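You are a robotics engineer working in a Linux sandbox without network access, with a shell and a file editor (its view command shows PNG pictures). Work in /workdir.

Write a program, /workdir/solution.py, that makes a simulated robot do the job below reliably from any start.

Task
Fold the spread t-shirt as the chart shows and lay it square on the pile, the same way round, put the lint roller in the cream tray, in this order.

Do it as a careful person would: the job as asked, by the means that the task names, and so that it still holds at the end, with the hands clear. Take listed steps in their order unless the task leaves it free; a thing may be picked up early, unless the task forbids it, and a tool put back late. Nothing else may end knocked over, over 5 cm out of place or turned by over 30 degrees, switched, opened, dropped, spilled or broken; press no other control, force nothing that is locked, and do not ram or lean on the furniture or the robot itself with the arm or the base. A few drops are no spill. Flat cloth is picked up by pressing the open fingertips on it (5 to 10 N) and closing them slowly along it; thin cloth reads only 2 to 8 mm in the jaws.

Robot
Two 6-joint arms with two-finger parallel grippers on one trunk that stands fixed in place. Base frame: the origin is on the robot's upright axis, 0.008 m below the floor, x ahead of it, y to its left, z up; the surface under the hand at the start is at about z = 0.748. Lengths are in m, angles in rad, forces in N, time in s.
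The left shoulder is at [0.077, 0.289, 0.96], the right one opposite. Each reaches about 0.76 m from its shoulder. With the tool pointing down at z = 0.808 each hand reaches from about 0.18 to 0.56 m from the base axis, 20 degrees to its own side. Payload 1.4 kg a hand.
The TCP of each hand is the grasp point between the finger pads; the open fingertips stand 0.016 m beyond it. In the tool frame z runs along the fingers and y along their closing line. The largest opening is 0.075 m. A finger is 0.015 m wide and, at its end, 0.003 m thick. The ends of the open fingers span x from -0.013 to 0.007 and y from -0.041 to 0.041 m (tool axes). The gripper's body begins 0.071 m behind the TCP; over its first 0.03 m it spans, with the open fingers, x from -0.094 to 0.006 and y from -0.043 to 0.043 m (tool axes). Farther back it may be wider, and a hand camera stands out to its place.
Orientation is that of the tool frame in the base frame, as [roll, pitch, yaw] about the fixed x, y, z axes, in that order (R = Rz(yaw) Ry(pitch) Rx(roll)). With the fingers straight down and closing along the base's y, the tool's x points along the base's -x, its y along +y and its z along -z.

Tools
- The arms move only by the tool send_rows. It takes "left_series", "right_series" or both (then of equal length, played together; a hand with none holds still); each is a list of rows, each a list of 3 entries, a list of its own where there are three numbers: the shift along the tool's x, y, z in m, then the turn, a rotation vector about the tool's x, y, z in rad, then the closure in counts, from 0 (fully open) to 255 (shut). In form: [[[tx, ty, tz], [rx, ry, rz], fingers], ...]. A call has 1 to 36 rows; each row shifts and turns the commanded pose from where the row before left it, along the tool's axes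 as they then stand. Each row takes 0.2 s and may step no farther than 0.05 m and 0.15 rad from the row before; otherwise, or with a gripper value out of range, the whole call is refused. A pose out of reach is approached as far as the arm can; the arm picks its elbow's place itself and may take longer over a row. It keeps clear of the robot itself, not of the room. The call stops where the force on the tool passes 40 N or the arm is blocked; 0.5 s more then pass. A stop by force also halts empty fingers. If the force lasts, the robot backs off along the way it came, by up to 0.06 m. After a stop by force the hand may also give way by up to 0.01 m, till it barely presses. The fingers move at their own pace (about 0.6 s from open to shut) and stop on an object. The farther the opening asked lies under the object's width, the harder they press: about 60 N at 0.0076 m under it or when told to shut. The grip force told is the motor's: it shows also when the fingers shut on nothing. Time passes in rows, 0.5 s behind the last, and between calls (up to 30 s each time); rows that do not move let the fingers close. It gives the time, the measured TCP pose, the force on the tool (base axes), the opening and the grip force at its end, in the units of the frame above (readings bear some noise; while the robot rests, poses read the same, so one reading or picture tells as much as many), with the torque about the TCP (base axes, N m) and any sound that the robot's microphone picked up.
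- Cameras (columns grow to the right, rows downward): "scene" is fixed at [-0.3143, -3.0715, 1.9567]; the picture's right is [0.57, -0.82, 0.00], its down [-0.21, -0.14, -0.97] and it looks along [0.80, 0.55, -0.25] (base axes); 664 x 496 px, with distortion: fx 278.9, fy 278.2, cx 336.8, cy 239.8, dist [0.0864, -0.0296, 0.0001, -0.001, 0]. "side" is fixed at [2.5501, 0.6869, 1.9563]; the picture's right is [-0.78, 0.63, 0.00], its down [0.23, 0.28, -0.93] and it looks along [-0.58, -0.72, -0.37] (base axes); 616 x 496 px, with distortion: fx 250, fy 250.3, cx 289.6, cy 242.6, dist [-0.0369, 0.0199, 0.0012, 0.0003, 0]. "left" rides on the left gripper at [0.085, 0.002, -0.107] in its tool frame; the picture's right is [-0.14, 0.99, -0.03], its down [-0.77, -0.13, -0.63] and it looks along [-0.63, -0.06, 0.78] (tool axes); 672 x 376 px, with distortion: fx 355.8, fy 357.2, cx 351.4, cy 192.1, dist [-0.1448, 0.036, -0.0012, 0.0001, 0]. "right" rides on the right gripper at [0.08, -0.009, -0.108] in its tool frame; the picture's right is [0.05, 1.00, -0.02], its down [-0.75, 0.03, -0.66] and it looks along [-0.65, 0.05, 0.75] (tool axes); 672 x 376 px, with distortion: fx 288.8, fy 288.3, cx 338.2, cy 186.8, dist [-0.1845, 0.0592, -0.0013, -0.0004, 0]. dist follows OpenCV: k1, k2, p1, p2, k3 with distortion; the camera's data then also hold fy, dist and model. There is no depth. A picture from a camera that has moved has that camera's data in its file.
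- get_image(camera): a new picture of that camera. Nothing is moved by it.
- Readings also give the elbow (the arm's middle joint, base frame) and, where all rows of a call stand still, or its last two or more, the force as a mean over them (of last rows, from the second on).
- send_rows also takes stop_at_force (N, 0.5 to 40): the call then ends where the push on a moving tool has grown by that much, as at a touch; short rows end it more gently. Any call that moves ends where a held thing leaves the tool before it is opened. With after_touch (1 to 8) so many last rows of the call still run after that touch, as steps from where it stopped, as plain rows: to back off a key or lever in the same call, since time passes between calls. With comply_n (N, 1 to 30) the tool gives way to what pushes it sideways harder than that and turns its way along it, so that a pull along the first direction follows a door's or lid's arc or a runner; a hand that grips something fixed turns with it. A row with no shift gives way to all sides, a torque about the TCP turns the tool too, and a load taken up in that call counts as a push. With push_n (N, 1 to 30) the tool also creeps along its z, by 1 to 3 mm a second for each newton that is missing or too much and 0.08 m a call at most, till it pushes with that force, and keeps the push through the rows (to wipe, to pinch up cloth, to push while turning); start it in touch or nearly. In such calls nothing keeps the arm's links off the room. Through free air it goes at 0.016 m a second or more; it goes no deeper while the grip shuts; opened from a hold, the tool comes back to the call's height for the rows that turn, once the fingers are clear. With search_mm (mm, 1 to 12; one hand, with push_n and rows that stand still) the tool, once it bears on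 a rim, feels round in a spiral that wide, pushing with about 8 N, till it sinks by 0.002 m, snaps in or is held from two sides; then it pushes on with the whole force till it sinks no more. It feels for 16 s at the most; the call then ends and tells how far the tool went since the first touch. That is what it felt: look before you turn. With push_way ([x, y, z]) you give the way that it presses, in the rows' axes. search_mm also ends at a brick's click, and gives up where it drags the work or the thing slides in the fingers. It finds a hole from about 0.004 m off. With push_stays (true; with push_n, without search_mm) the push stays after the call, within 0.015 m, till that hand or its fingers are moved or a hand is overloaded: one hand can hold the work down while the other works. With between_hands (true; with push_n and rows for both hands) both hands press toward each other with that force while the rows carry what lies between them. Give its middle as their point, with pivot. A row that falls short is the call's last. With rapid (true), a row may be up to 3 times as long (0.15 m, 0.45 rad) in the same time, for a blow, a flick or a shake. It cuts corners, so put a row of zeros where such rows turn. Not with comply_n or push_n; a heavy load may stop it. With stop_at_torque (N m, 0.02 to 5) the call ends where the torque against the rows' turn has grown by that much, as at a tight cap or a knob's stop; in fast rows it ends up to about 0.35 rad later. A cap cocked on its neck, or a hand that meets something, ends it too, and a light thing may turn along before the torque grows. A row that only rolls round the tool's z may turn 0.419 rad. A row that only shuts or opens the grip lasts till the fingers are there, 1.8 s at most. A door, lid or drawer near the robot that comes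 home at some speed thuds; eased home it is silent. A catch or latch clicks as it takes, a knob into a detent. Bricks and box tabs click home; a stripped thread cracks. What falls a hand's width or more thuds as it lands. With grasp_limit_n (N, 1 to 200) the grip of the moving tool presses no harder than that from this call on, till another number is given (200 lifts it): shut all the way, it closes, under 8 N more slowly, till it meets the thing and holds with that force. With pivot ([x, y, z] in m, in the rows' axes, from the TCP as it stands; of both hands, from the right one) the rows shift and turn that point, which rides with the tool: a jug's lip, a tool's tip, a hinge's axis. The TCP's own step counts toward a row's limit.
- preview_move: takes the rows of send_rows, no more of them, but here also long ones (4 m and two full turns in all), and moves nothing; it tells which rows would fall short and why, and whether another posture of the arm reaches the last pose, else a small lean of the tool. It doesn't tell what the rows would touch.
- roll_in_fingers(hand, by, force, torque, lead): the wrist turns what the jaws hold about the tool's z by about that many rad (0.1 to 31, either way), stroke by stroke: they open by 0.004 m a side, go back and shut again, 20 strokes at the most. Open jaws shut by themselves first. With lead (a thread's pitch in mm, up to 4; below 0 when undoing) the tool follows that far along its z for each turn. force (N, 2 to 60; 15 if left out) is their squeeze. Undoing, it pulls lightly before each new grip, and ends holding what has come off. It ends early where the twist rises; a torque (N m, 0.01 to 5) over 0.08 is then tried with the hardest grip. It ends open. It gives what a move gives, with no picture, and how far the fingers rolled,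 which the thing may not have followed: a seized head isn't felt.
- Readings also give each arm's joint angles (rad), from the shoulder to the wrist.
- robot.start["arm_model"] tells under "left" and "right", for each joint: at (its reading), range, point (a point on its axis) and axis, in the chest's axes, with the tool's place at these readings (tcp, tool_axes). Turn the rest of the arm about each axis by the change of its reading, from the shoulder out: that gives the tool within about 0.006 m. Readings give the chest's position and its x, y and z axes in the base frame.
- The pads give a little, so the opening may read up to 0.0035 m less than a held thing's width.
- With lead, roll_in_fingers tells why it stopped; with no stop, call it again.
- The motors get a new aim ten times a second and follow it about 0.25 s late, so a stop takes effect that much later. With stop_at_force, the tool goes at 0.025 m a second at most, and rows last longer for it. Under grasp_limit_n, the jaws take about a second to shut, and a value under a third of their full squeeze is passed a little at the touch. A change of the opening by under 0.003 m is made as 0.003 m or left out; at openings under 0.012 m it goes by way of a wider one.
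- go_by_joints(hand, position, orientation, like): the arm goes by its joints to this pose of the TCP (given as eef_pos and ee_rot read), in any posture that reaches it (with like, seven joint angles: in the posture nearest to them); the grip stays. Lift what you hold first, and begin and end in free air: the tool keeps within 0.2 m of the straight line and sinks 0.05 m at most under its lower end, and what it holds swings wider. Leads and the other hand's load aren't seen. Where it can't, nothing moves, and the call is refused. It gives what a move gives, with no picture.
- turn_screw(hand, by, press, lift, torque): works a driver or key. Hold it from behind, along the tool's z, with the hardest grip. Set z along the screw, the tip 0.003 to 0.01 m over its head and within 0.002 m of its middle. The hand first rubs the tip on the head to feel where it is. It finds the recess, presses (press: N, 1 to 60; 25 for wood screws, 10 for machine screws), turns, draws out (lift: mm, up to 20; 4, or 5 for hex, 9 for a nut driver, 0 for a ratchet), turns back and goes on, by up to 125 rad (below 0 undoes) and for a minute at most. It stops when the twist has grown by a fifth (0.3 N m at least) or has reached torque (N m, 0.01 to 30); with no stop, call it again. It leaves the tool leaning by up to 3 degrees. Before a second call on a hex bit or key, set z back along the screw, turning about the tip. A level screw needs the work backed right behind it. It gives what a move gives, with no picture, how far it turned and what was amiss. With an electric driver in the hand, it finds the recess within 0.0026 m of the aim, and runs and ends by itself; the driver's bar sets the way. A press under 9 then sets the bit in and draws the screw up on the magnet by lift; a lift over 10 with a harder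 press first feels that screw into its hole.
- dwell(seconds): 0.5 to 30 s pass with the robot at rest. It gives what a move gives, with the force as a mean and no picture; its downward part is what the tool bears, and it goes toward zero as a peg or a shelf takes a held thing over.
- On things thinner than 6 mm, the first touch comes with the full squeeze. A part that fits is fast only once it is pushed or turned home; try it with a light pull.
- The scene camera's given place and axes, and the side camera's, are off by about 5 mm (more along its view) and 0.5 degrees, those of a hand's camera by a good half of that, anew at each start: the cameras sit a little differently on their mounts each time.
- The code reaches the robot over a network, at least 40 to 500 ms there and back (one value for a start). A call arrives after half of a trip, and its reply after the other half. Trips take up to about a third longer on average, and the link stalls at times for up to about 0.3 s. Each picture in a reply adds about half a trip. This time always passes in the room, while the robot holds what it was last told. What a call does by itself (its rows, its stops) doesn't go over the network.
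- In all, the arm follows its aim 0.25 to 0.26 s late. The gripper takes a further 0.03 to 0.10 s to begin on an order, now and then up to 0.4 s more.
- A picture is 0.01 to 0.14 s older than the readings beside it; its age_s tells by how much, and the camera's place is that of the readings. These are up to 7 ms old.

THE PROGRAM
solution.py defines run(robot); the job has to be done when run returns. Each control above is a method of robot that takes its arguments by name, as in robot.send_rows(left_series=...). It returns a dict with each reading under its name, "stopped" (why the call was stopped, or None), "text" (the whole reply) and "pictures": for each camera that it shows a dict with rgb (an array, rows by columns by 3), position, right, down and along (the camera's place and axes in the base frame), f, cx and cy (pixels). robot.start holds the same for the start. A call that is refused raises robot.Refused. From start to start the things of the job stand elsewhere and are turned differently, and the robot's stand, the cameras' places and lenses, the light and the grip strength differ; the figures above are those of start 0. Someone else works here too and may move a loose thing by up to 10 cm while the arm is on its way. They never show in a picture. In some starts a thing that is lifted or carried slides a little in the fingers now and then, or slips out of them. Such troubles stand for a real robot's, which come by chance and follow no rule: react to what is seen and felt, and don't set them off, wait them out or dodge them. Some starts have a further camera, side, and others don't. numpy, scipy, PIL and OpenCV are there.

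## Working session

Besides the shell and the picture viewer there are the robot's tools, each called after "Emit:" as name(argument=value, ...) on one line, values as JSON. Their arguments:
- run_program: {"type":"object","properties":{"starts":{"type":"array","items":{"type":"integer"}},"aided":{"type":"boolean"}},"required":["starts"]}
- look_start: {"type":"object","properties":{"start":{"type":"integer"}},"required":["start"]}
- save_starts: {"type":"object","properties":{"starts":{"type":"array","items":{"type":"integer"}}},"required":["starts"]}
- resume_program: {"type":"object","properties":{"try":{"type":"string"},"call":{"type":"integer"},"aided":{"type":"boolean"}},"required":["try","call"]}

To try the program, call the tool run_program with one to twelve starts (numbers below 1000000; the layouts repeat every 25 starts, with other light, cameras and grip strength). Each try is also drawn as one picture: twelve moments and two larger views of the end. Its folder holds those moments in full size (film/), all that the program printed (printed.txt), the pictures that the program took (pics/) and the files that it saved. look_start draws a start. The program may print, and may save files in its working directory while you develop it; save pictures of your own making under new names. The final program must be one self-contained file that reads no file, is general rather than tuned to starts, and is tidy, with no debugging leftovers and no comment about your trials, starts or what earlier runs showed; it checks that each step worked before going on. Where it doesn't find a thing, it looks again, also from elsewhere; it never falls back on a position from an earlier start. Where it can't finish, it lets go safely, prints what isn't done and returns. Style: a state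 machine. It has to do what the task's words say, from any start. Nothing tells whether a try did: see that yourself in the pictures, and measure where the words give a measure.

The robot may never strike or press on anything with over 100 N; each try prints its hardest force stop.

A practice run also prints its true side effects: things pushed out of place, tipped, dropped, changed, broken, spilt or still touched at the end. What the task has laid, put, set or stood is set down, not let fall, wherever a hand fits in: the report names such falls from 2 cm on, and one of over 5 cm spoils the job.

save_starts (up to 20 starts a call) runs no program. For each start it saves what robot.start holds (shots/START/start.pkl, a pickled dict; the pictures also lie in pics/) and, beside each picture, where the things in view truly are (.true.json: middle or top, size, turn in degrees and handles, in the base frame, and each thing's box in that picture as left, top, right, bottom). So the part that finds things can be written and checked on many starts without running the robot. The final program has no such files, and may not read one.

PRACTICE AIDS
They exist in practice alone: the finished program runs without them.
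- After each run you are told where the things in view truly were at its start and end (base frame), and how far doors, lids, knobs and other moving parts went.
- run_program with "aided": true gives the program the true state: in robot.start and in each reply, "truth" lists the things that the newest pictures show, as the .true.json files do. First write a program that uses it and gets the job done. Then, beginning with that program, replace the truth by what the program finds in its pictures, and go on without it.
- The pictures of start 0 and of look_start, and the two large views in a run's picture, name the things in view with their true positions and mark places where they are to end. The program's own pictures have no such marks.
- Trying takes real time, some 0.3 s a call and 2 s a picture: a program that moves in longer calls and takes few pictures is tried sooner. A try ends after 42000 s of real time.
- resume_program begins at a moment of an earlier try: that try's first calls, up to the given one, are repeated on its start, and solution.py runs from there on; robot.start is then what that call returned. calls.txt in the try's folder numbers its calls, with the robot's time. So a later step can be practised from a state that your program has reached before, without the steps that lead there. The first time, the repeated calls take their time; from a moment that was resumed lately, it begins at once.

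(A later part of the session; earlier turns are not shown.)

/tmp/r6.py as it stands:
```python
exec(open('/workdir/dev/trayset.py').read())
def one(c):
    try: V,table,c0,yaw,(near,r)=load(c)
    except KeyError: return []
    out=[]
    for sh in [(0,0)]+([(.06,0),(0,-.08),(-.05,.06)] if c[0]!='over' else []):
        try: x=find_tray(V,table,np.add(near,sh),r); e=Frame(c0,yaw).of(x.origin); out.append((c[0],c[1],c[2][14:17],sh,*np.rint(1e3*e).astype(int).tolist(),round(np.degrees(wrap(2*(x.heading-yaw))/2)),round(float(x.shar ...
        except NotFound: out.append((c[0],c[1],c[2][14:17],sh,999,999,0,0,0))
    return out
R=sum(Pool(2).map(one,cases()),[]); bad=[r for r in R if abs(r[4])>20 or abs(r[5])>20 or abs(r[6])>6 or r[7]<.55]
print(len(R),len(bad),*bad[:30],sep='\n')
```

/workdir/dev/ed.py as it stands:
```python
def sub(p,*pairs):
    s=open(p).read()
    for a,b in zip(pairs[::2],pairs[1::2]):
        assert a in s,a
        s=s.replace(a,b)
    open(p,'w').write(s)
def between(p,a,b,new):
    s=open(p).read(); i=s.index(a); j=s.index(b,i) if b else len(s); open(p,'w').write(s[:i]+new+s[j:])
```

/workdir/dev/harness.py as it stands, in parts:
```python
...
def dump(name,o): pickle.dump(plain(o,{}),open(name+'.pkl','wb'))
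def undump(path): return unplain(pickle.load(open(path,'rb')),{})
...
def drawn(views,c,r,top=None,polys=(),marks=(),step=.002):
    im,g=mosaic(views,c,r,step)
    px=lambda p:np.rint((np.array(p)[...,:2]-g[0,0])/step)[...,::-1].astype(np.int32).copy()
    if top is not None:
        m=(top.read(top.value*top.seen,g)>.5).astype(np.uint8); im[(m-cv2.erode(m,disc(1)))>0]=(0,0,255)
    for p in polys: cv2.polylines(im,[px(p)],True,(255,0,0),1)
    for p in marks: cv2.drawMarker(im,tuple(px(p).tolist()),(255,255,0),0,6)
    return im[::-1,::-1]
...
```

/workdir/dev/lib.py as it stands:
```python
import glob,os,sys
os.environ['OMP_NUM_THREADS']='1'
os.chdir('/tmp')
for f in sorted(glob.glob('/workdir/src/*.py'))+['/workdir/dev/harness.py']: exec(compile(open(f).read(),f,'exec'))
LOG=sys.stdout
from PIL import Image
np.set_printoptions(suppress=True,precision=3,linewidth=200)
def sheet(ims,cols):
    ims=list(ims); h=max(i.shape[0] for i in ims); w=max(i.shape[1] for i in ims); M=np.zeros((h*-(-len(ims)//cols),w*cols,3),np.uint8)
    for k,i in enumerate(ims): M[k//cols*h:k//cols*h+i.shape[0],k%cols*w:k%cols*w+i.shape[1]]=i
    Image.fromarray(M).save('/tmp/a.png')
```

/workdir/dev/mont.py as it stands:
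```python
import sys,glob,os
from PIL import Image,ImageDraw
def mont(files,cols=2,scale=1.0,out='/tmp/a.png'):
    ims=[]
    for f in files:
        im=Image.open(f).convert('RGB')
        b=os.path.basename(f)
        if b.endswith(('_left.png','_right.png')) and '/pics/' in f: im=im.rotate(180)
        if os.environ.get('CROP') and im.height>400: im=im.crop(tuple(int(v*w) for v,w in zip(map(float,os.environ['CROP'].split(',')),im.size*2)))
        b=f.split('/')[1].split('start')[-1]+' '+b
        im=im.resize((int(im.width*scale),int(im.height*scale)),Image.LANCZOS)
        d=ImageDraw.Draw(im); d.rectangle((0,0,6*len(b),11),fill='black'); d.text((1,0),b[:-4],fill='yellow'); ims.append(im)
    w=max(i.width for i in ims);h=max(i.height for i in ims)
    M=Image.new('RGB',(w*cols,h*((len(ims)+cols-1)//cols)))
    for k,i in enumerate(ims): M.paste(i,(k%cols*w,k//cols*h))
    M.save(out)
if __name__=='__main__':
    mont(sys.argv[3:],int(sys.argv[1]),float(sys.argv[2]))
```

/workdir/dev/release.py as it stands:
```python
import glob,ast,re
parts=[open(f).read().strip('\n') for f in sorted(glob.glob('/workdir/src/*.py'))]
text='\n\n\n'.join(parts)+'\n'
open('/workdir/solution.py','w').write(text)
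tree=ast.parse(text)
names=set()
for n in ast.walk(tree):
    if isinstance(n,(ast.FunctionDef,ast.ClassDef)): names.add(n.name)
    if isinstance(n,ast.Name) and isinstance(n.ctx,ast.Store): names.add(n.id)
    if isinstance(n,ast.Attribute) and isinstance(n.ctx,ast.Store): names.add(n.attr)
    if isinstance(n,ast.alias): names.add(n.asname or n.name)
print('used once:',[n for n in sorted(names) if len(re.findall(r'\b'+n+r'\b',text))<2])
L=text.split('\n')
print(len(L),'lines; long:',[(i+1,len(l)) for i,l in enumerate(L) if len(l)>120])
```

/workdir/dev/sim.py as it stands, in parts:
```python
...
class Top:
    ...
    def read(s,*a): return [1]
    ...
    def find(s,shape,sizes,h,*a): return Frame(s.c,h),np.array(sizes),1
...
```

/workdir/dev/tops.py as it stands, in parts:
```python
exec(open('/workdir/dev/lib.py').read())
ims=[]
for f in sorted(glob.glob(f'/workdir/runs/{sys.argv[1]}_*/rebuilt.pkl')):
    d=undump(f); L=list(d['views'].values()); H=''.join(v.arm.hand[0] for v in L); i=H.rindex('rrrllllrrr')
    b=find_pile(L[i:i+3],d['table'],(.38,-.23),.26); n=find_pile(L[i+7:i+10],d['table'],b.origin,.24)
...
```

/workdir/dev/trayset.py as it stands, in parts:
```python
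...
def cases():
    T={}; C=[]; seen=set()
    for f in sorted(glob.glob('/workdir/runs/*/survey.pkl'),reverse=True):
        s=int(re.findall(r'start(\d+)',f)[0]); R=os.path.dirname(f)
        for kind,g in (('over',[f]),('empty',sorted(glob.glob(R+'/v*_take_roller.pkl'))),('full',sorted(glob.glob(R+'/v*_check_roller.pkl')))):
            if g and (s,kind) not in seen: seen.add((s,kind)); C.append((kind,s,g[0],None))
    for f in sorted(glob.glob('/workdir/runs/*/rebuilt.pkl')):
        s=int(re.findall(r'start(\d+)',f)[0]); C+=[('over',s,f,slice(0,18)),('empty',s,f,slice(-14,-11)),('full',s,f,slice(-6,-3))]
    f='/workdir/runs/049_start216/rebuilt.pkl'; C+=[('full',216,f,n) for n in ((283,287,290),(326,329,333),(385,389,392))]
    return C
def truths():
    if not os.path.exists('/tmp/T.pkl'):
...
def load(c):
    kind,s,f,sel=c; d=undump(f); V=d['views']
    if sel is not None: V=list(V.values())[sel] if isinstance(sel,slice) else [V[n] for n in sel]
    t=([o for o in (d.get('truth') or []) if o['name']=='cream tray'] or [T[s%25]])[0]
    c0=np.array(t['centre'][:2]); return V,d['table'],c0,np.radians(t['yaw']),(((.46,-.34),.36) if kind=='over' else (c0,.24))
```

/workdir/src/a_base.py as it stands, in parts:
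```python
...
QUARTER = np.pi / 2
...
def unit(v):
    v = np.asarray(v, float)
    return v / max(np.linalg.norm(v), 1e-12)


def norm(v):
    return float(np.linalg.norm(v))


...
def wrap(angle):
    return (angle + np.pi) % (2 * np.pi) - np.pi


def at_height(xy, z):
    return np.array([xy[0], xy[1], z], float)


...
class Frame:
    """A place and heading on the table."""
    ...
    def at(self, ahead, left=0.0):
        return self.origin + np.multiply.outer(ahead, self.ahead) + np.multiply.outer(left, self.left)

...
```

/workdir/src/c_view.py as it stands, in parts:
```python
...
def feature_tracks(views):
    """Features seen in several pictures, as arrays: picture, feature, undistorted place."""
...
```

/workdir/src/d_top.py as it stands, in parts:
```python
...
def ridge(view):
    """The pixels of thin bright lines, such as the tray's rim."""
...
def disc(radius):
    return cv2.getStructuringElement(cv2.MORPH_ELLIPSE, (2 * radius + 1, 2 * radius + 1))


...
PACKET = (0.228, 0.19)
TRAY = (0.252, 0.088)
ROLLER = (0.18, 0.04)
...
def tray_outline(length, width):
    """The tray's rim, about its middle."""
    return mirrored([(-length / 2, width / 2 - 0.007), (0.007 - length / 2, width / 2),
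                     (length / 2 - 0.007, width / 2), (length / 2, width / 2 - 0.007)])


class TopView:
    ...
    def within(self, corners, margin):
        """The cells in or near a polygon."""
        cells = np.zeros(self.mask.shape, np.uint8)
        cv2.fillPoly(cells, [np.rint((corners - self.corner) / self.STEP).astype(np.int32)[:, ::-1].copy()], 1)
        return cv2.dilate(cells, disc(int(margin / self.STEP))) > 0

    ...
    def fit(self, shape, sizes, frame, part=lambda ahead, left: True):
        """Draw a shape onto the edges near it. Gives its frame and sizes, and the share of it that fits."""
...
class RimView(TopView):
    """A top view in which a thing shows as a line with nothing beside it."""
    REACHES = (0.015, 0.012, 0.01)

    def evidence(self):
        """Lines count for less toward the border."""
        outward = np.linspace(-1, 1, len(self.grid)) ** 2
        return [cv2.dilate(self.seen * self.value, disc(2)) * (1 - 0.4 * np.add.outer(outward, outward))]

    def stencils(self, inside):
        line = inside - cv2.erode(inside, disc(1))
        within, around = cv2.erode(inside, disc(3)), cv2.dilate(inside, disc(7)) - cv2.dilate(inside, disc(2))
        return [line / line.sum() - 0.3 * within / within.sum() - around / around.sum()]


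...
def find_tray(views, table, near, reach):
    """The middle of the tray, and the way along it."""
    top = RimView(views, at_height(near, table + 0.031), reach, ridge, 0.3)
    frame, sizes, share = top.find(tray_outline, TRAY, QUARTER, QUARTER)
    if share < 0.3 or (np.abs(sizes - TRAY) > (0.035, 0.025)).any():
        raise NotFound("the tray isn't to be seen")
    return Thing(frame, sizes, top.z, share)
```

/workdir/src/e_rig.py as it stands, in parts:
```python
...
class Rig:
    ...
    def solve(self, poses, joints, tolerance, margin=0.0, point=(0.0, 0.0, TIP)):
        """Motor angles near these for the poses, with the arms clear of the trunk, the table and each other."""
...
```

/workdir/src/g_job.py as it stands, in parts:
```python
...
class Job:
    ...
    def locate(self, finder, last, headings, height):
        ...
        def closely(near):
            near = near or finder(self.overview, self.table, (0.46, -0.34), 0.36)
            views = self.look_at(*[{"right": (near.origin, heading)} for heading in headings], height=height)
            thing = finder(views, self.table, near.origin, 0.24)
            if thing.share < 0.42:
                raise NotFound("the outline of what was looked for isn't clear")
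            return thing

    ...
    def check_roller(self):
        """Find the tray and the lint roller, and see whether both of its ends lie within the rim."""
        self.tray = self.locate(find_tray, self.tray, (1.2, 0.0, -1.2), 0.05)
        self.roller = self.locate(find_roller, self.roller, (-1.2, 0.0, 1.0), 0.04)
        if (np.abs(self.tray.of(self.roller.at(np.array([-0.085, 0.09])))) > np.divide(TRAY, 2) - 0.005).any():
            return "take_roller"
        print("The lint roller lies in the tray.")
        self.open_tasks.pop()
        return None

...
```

View /tmp/tops052.png

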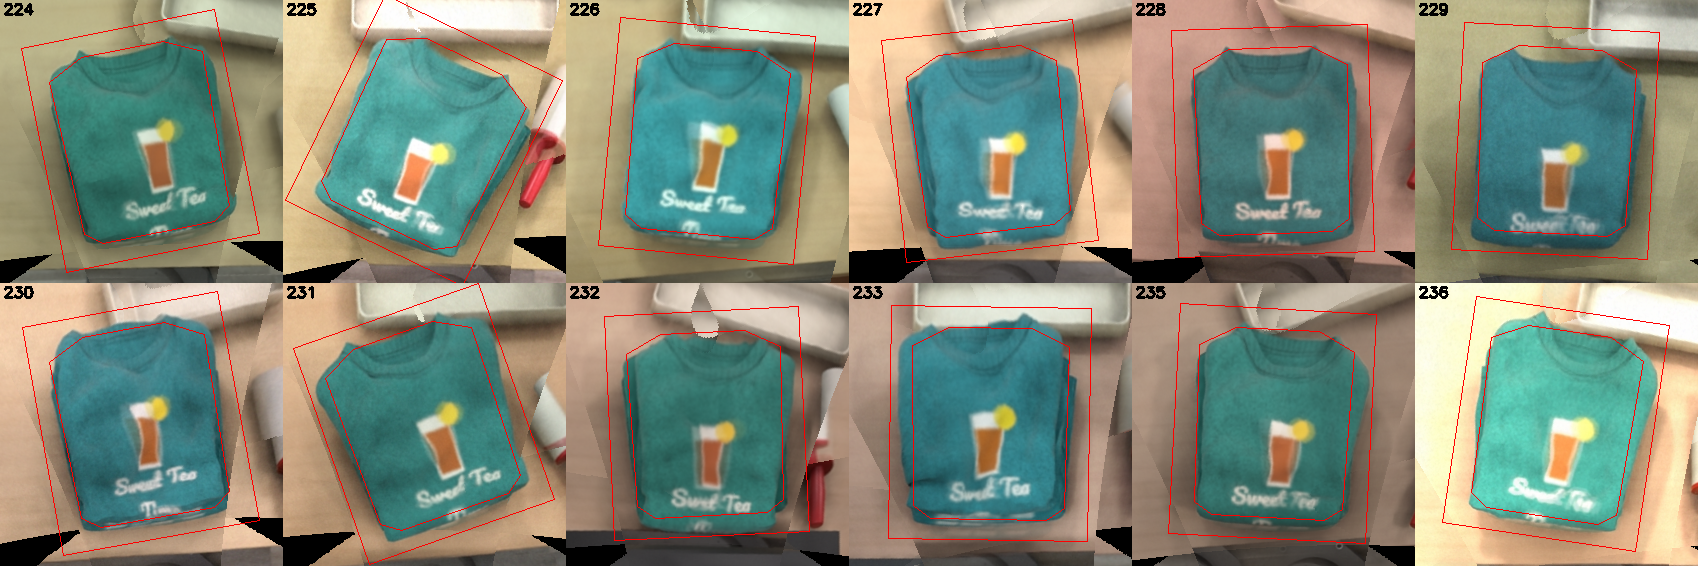

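View /tmp/r229.png

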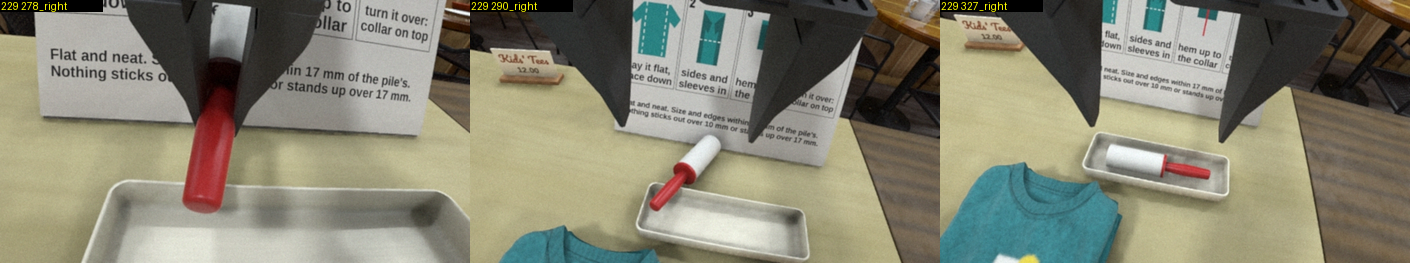

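```bash
cd /workdir; cat > /tmp/r8.py <<'E'
exec(open('/workdir/dev/lib.py').read())
d=undump('/workdir/runs/052_start229/rebuilt.pkl'); L=list(d['views'].values()); K=list(d['views']); H=''.join(v.arm.hand[0] for v in L); i=H.rindex('rrrllllrrr')+10
ims=[]; near,r=(.46,-.34),.36
for V in (L[:18],L[i:i+3],L[i+8:i+11]):
    x=find_tray(V,d['table'],near,r); print(x.origin,round(np.degrees(x.heading)),x.sizes,round(x.share,2))
    top=RimView(V,at_height(near,d['table']+.031),r,ridge,.3)
    ims.append(drawn(V,at_height(near,top.z),r,top,[x.at(*tray_outline(*x.sizes).T)],step=r/200)); near,r=x.origin,.24
im=L[i+1].rgb.copy(); im[ridge(L[i+1])]=(255,0,255); ims.append(im[::-1,::-1][:,130:530])
sheet(ims,4)
E
python3 /tmp/r8.py
```

```text
[ 0.608 -0.363] 87 [0.256 0.082] 0.55
[ 0.636 -0.317] 171 [0.257 0.087] 0.5
[ 0.545 -0.381] 87 [0.246 0.08 ] 0.96
```

View /tmp/a.png

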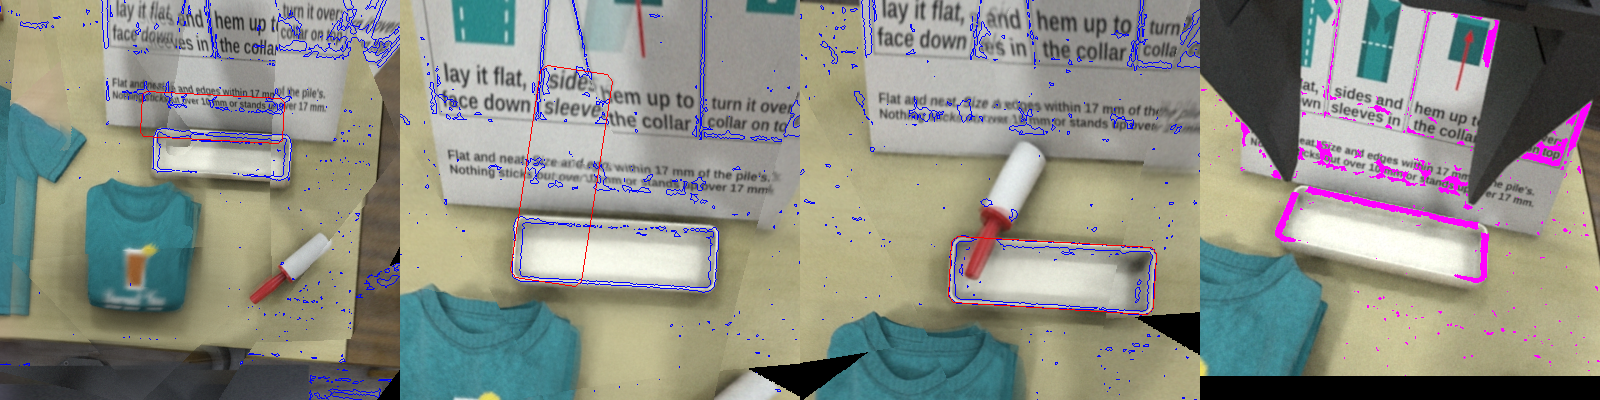

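```bash
cd /workdir; python3 - <<'E'
import json,glob
for s in (229,104):
  for f in sorted(glob.glob(f'shots/{s}/pics/*.true.json')):
    t=json.load(open(f)); t=t if isinstance(t,list) else [v for v in t.values() if isinstance(v,list)][0]
    for o in t:
        if 'chart' in o['name']: print(s,f[-20:],{k:o[k] for k in o if k in('name','centre','size','yaw')})
E
R=runs/052_start229; P=($(ls $R/pics/*_right.png)); Q=($(ls runs/034_start104/pics/*_right.png)); python3 dev/mont.py 4 0.6 ${P[1]} ${P[4]} ${P[6]} ${P[9]} ${Q[1]} ${Q[4]} ${Q[6]} ${Q[9]}
```

```text
(no output)
```

View /tmp/a.png

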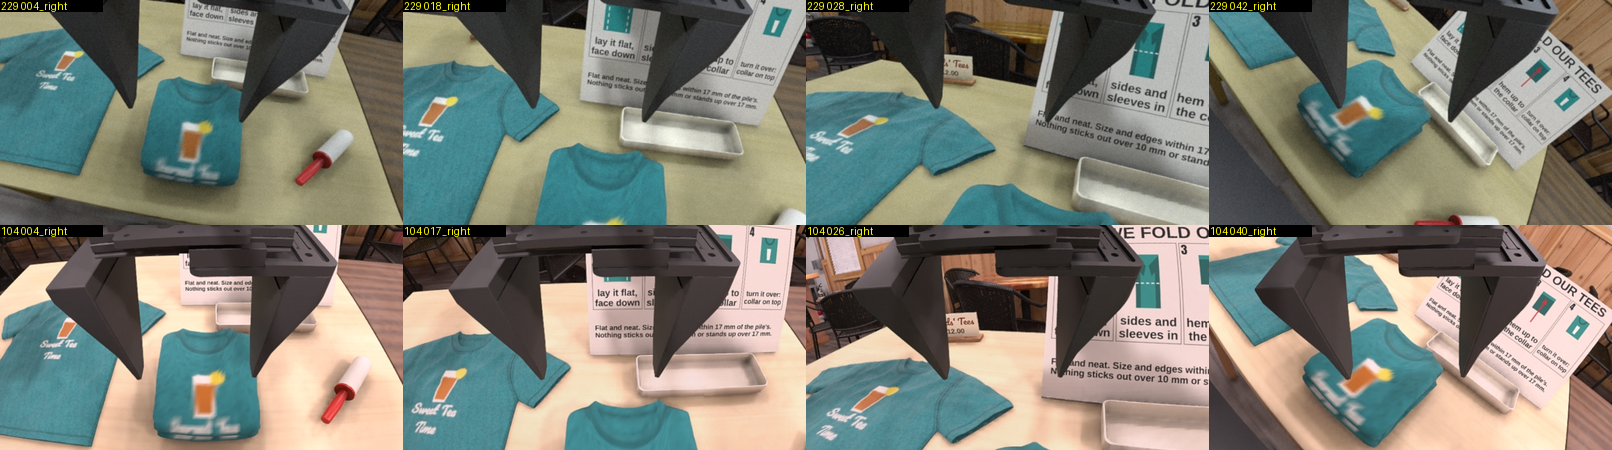

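```bash
cd /workdir; cat > /tmp/e.py <<'E'
import sys; sys.path.insert(0,'/workdir/dev')
from ed import *
sub('/workdir/dev/trayset.py',"    return C\n","    C.append(('empty',229,'/workdir/runs/052_start229/rebuilt.pkl',slice(-22,-19)))\n    return [c for c in C if c[:2]!=('over',9)]\n")
E
python3 /tmp/e.py; cat > /tmp/r9.py <<'E'
exec(open('/workdir/dev/trayset.py').read())
def measures(top,F,sz):
    l,w=np.array(sz)/2-.003; E=cv2.dilate(top.seen*top.value,disc(2)); o=[]
    for a,b in (((-l,w),(l,w)),((-l,-w),(l,-w)),((l,-w),(l,w)),((-l,-w),(-l,w))):
        P=F.at(*np.linspace(a,b,30).T); s=top.read(top.seen,P)>.99; o.append((top.read(E,P)>.5)[s].mean() if s.sum()>5 else np.nan)
    return o
def one(c):
    try: V,table,c0,yaw,(near,r)=load(c)
    except KeyError: return []
    out=[]
    for mode,sh in [('true',(0,0)),('gone',(0,0))]+([('true',(.06,0)),('gone',(.08,0))] if c[0]!='over' else []):
        top=RimView(V,at_height(np.add(near,sh),table+.031),r,ridge,.3)
        if mode=='gone':
            m=top.within(Frame(c0,yaw).at(*tray_outline(*TRAY).T),.03)&(top.grid[...,0]<c0[0]+.02); top.value[m]=0; top.mask[m]=0
        F,sz,q=max((top.find(tray_outline,np.multiply(TRAY,s),QUARTER,QUARTER) for s in (.9,.97,1.04)),key=lambda f:f[2])
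        ok=norm(F.origin-c0)<.035 and abs(wrap(2*(F.heading-yaw)))<.3
        out.append((c[0],c[1],mode,bool(ok),round(float(q),2),np.round(measures(top,F,sz),1).tolist(),np.rint(1e3*sz).astype(int).tolist()))
    return out
R=sum(Pool(2).map(one,cases()),[]); pickle.dump(R,open('/tmp/R9.pkl','wb'))
print('wrong',[r for r in R if r[2]=='true' and not r[3]])
for kind in('over','empty','full'):
    A=sorted([r for r in R if r[0]==kind and r[2]=='true' and r[3]],key=lambda r:r[4]); B=sorted([r for r in R if r[0]==kind and r[2]=='gone' and not r[3]],key=lambda r:-r[4])
    print(kind,len(A),len(B),'true low',[(r[1],r[4]) for r in A[:8]],'false high',[(r[1],r[4],r[5]) for r in B[:4]],[r[4] for r in B[4:24:3]])
E
time python3 /tmp/r9.py
```

```text
wrong []
over 114 43 true low [(102, 0.59), (191, 0.69), (20, 0.69), (220, 0.69), (166, 0.7), (222, 0.7), (236, 0.7), (70, 0.71)] false high [(106, 0.75, [1.0, 0.7, 0.6, 0.6]), (125, 0.72, [1.0, 0.6, 0.2, 0.6]), (84, 0.64, [1.0, 0.5, 0.4, 0.2]), (97, 0.62, [1.0, 0.6, 0.3, 0.2])] [0.61, 0.58, 0.52, 0.48, 0.44, 0.43, 0.42]
empty 186 59 true low [(236, 0.73), (236, 0.73), (51, 0.77), (51, 0.77), (103, 0.77), (103, 0.77), (216, 0.78), (216, 0.78)] false high [(106, 0.7, [1.0, 0.4, 0.7, 0.6]), (216, 0.7, [0.9, 0.9, 0.4, 0.5]), (198, 0.68, [0.8, 0.9, 0.4, 0.6]), (106, 0.68, [1.0, 0.5, 0.7, 0.6])] [0.68, 0.64, 0.61, 0.6, 0.59, 0.57, 0.55]
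full 178 50 true low [(54, 0.67), (54, 0.67), (81, 0.8), (81, 0.8), (216, 0.8), (216, 0.8), (218, 0.81), (218, 0.81)] false high [(89, 0.66, [1.0, 0.6, 0.6, 0.4]), (89, 0.66, [1.0, 0.6, 0.6, 0.3]), (102, 0.66, [0.8, 0.9, 0.5, 0.4]), (106, 0.66, [1.0, 0.5, 0.6, 0.6])] [0.66, 0.63, 0.61, 0.61, 0.56, 0.55, 0.54]
real	1m53.592s
user	3m15.117s
sys	0m27.299s
```

```bash
cd /workdir; for r in "0.015,0.012,0.008,0.005" "0.015,0.01,0.006,0.003"; do sed "s/^def measures/RimView.REACHES=($r)\ndef measures/; s/(r\[1\],r\[4\],r\[5\])/(r[1],r[4])/" /tmp/r9.py > /tmp/r10.py; echo $r; python3 /tmp/r10.py; done
```

```text
0.015,0.012,0.008,0.005
wrong []
over 114 36 true low [(102, 0.57), (222, 0.64), (20, 0.66), (155, 0.67), (220, 0.68), (191, 0.69), (166, 0.7), (70, 0.7)] false high [(106, 0.58), (125, 0.57), (229, 0.54), (184, 0.52)] [0.52, 0.48, 0.45, 0.43, 0.41, 0.4, 0.39]
empty 186 56 true low [(236, 0.73), (236, 0.73), (51, 0.77), (51, 0.77), (103, 0.77), (103, 0.77), (216, 0.78), (216, 0.78)] false high [(125, 0.6), (106, 0.59), (229, 0.58), (81, 0.57)] [0.56, 0.56, 0.55, 0.54, 0.53, 0.52, 0.51]
full 178 50 true low [(54, 0.64), (54, 0.64), (81, 0.74), (81, 0.74), (106, 0.78), (106, 0.78), (216, 0.78), (216, 0.78)] false high [(231, 0.6), (81, 0.59), (104, 0.59), (125, 0.58)] [0.57, 0.55, 0.53, 0.51, 0.49, 0.47, 0.43]
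0.015,0.01,0.006,0.003
wrong []
over 114 28 true low [(102, 0.54), (191, 0.61), (222, 0.62), (155, 0.63), (20, 0.63), (220, 0.63), (101, 0.64), (172, 0.65)] false high [(106, 0.49), (184, 0.47), (125, 0.47), (84, 0.44)] [0.44, 0.41, 0.38, 0.37, 0.36, 0.31, 0.3]
empty 186 51 true low [(236, 0.73), (236, 0.73), (103, 0.75), (103, 0.75), (81, 0.76), (81, 0.76), (51, 0.77), (51, 0.77)] false high [(229, 0.57), (81, 0.56), (54, 0.55), (78, 0.54)] [0.53, 0.5, 0.48, 0.47, 0.44, 0.42, 0.41]
full 178 49 true low [(54, 0.59), (54, 0.59), (81, 0.64), (81, 0.64), (106, 0.76), (106, 0.76), (216, 0.77), (216, 0.77)] false high [(81, 0.58), (231, 0.58), (104, 0.55), (54, 0.54)] [0.53, 0.49, 0.46, 0.41, 0.41, 0.4, 0.39]
```

```bash
cd /workdir; cat > /tmp/e.py <<'E'
import sys; sys.path.insert(0,'/workdir/dev')
from ed import *
sub('/workdir/src/d_top.py',
'    REACHES = (0.015, 0.012, 0.01)\n','    REACHES = (0.015, 0.012, 0.008, 0.005)\n',
'TRAY = (0.252, 0.088)','TRAY = np.array([0.252, 0.088])',
'''    frame, sizes, share = top.find(tray_outline, TRAY, QUARTER, QUARTER)
    if share < 0.3 or''','''    fits = [top.find(tray_outline, scale * TRAY, QUARTER, QUARTER) for scale in (0.9, 0.97, 1.04)]
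    frame, sizes, share = max(fits, key=lambda fit: fit[2])
    if share < 0.4 or''')
sub('/workdir/src/g_job.py','thing.share < 0.42','thing.share < 0.62','np.divide(TRAY, 2) - 0.005','TRAY / 2 - 0.005')
E
grep -q '0.012, 0.008, 0.005' src/d_top.py || python3 /tmp/e.py; sed -i 's/r\[7\]<.55/r[7]<(.5 if r[0]=="over" else .7)/' /tmp/r6.py; python3 /tmp/r6.py | grep -v ', 216,'
cat > dev/chart.py <<'E'
exec(open('/workdir/dev/lib.py').read())
from multiprocessing import Pool
def one(f):
    d=undump(f); L=list(d['views'].values()); A=[v for v in L[:18] if v.arm.hand=='right']; V=A+L[-6:]
    shot,feat,seen=feature_tracks(V); E=[]
    def tri(ix):
        D=np.array([unit(V[shot[i]].R@np.r_[seen[i],1]) for i in ix]); M=np.eye(3)-D[:,:,None]*D[:,None]; P=np.array([V[shot[i]].p for i in ix])
        if np.linalg.eigvalsh(M.sum(0))[0]<.02: return None
        x=np.linalg.solve(M.sum(0),np.einsum('nij,nj->i',M,P)); return x if np.abs(np.einsum('nij,nj->ni',M,P-x)).max()<.003 else None
    for k in range(feat.max()+1):
        ix=np.nonzero(feat==k)[0]; a=ix[shot[ix]<len(A)]; b=ix[shot[ix]>=len(A)]
        if len(a)>1 and len(b)>1:
            x,y=tri(a),tri(b)
            if x is not None and y is not None and .58<x[0]<.95 and -.55<x[1]<0 and .04<x[2]-d['table']<.3: E.append(y-x)
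    return re.findall(r'start(\d+)',f)[0]+':'+(f'{1e3*norm(np.median(E,0)):.0f}mm({len(E)})' if E else '?')
print(*Pool(2).map(one,sum([sorted(glob.glob(f'/workdir/runs/{r}_*/rebuilt.pkl')) for r in sys.argv[1:]],[])))
E
python3 dev/chart.py 034 049 052
```

```text
842
12
('full', 54, '028', (0, 0), 1, -8, 0, 0.64, 244)
('full', 54, '028', (0.06, 0), 1, -8, 0, 0.64, 244)
('full', 54, '028', (0, -0.08), 0, -8, 0, 0.64, 244)
('full', 54, '028', (-0.05, 0.06), 0, -8, 0, 0.64, 244)
100:6mm(38) 101:6mm(28) 102:9mm(48) 103:2mm(66) 104:5mm(35) 105:6mm(56) 106:4mm(59) 107:12mm(24) 108:5mm(39) 109:3mm(51) 110:3mm(52) 111:3mm(32) 212:3mm(51) 213:4mm(18) 214:2mm(34) 215:3mm(29) 216:2mm(19) 217:4mm(34) 218:5mm(17) 219:5mm(40) 220:4mm(26) 221:3mm(21) 222:1mm(48) 223:8mm(15) 224:5mm(38) 225:4mm(53) 226:5mm(44) 227:9mm(33) 228:4mm(78) 229:95mm(69) 230:3mm(71) 231:3mm(74) 232:13mm(21) 233:5mm(60) 235:3mm(44) 236:4mm(32)
```

```bash
cd /workdir; (cd dev; python3 sim.py | grep -v '^The ' | tail -5 | cut -c1-100); python3 dev/release.py; grep -n "fits = \|share < 0.62" solution.py; cp solution.py old/solution_053.py; rm -rf old/src13; cp -r src old/src13
```

```text
0 near 0.265 pile [ 0.39 -0.24] -27 t 261 jump 0.42 clear -0.012 cpu 5 ok
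0 near 0.265 pile [ 0.39 -0.24] -27 t 261 jump 0.42 clear -0.012 cpu 5 ok
1 near 0.287 pile [ 0.46 -0.23] -6 t 258 jump 0.45 clear -0.001 cpu 5 ok
7 near 0.265 pile [ 0.32 -0.3 ] 4 t 260 jump 0.42 clear -0.002 cpu 5 ok
16 near 0.278 pile [ 0.44 -0.2 ] 12 t 258 jump 0.44 clear -0.010 cpu 5 ok
used once: ['ARMPIT', 'SHOULDER']
1484 lines; long: []
394:        fits = cv2.findEssentialMat(places[i][mine], places[j][best[mine]], np.eye(3), cv2.RANSAC, 0.999, 0.003)[1]
789:    fits = [top.find(tray_outline, scale * TRAY, QUARTER, QUARTER) for scale in (0.9, 0.97, 1.04)]
1199:            if thing.share < 0.62:
```

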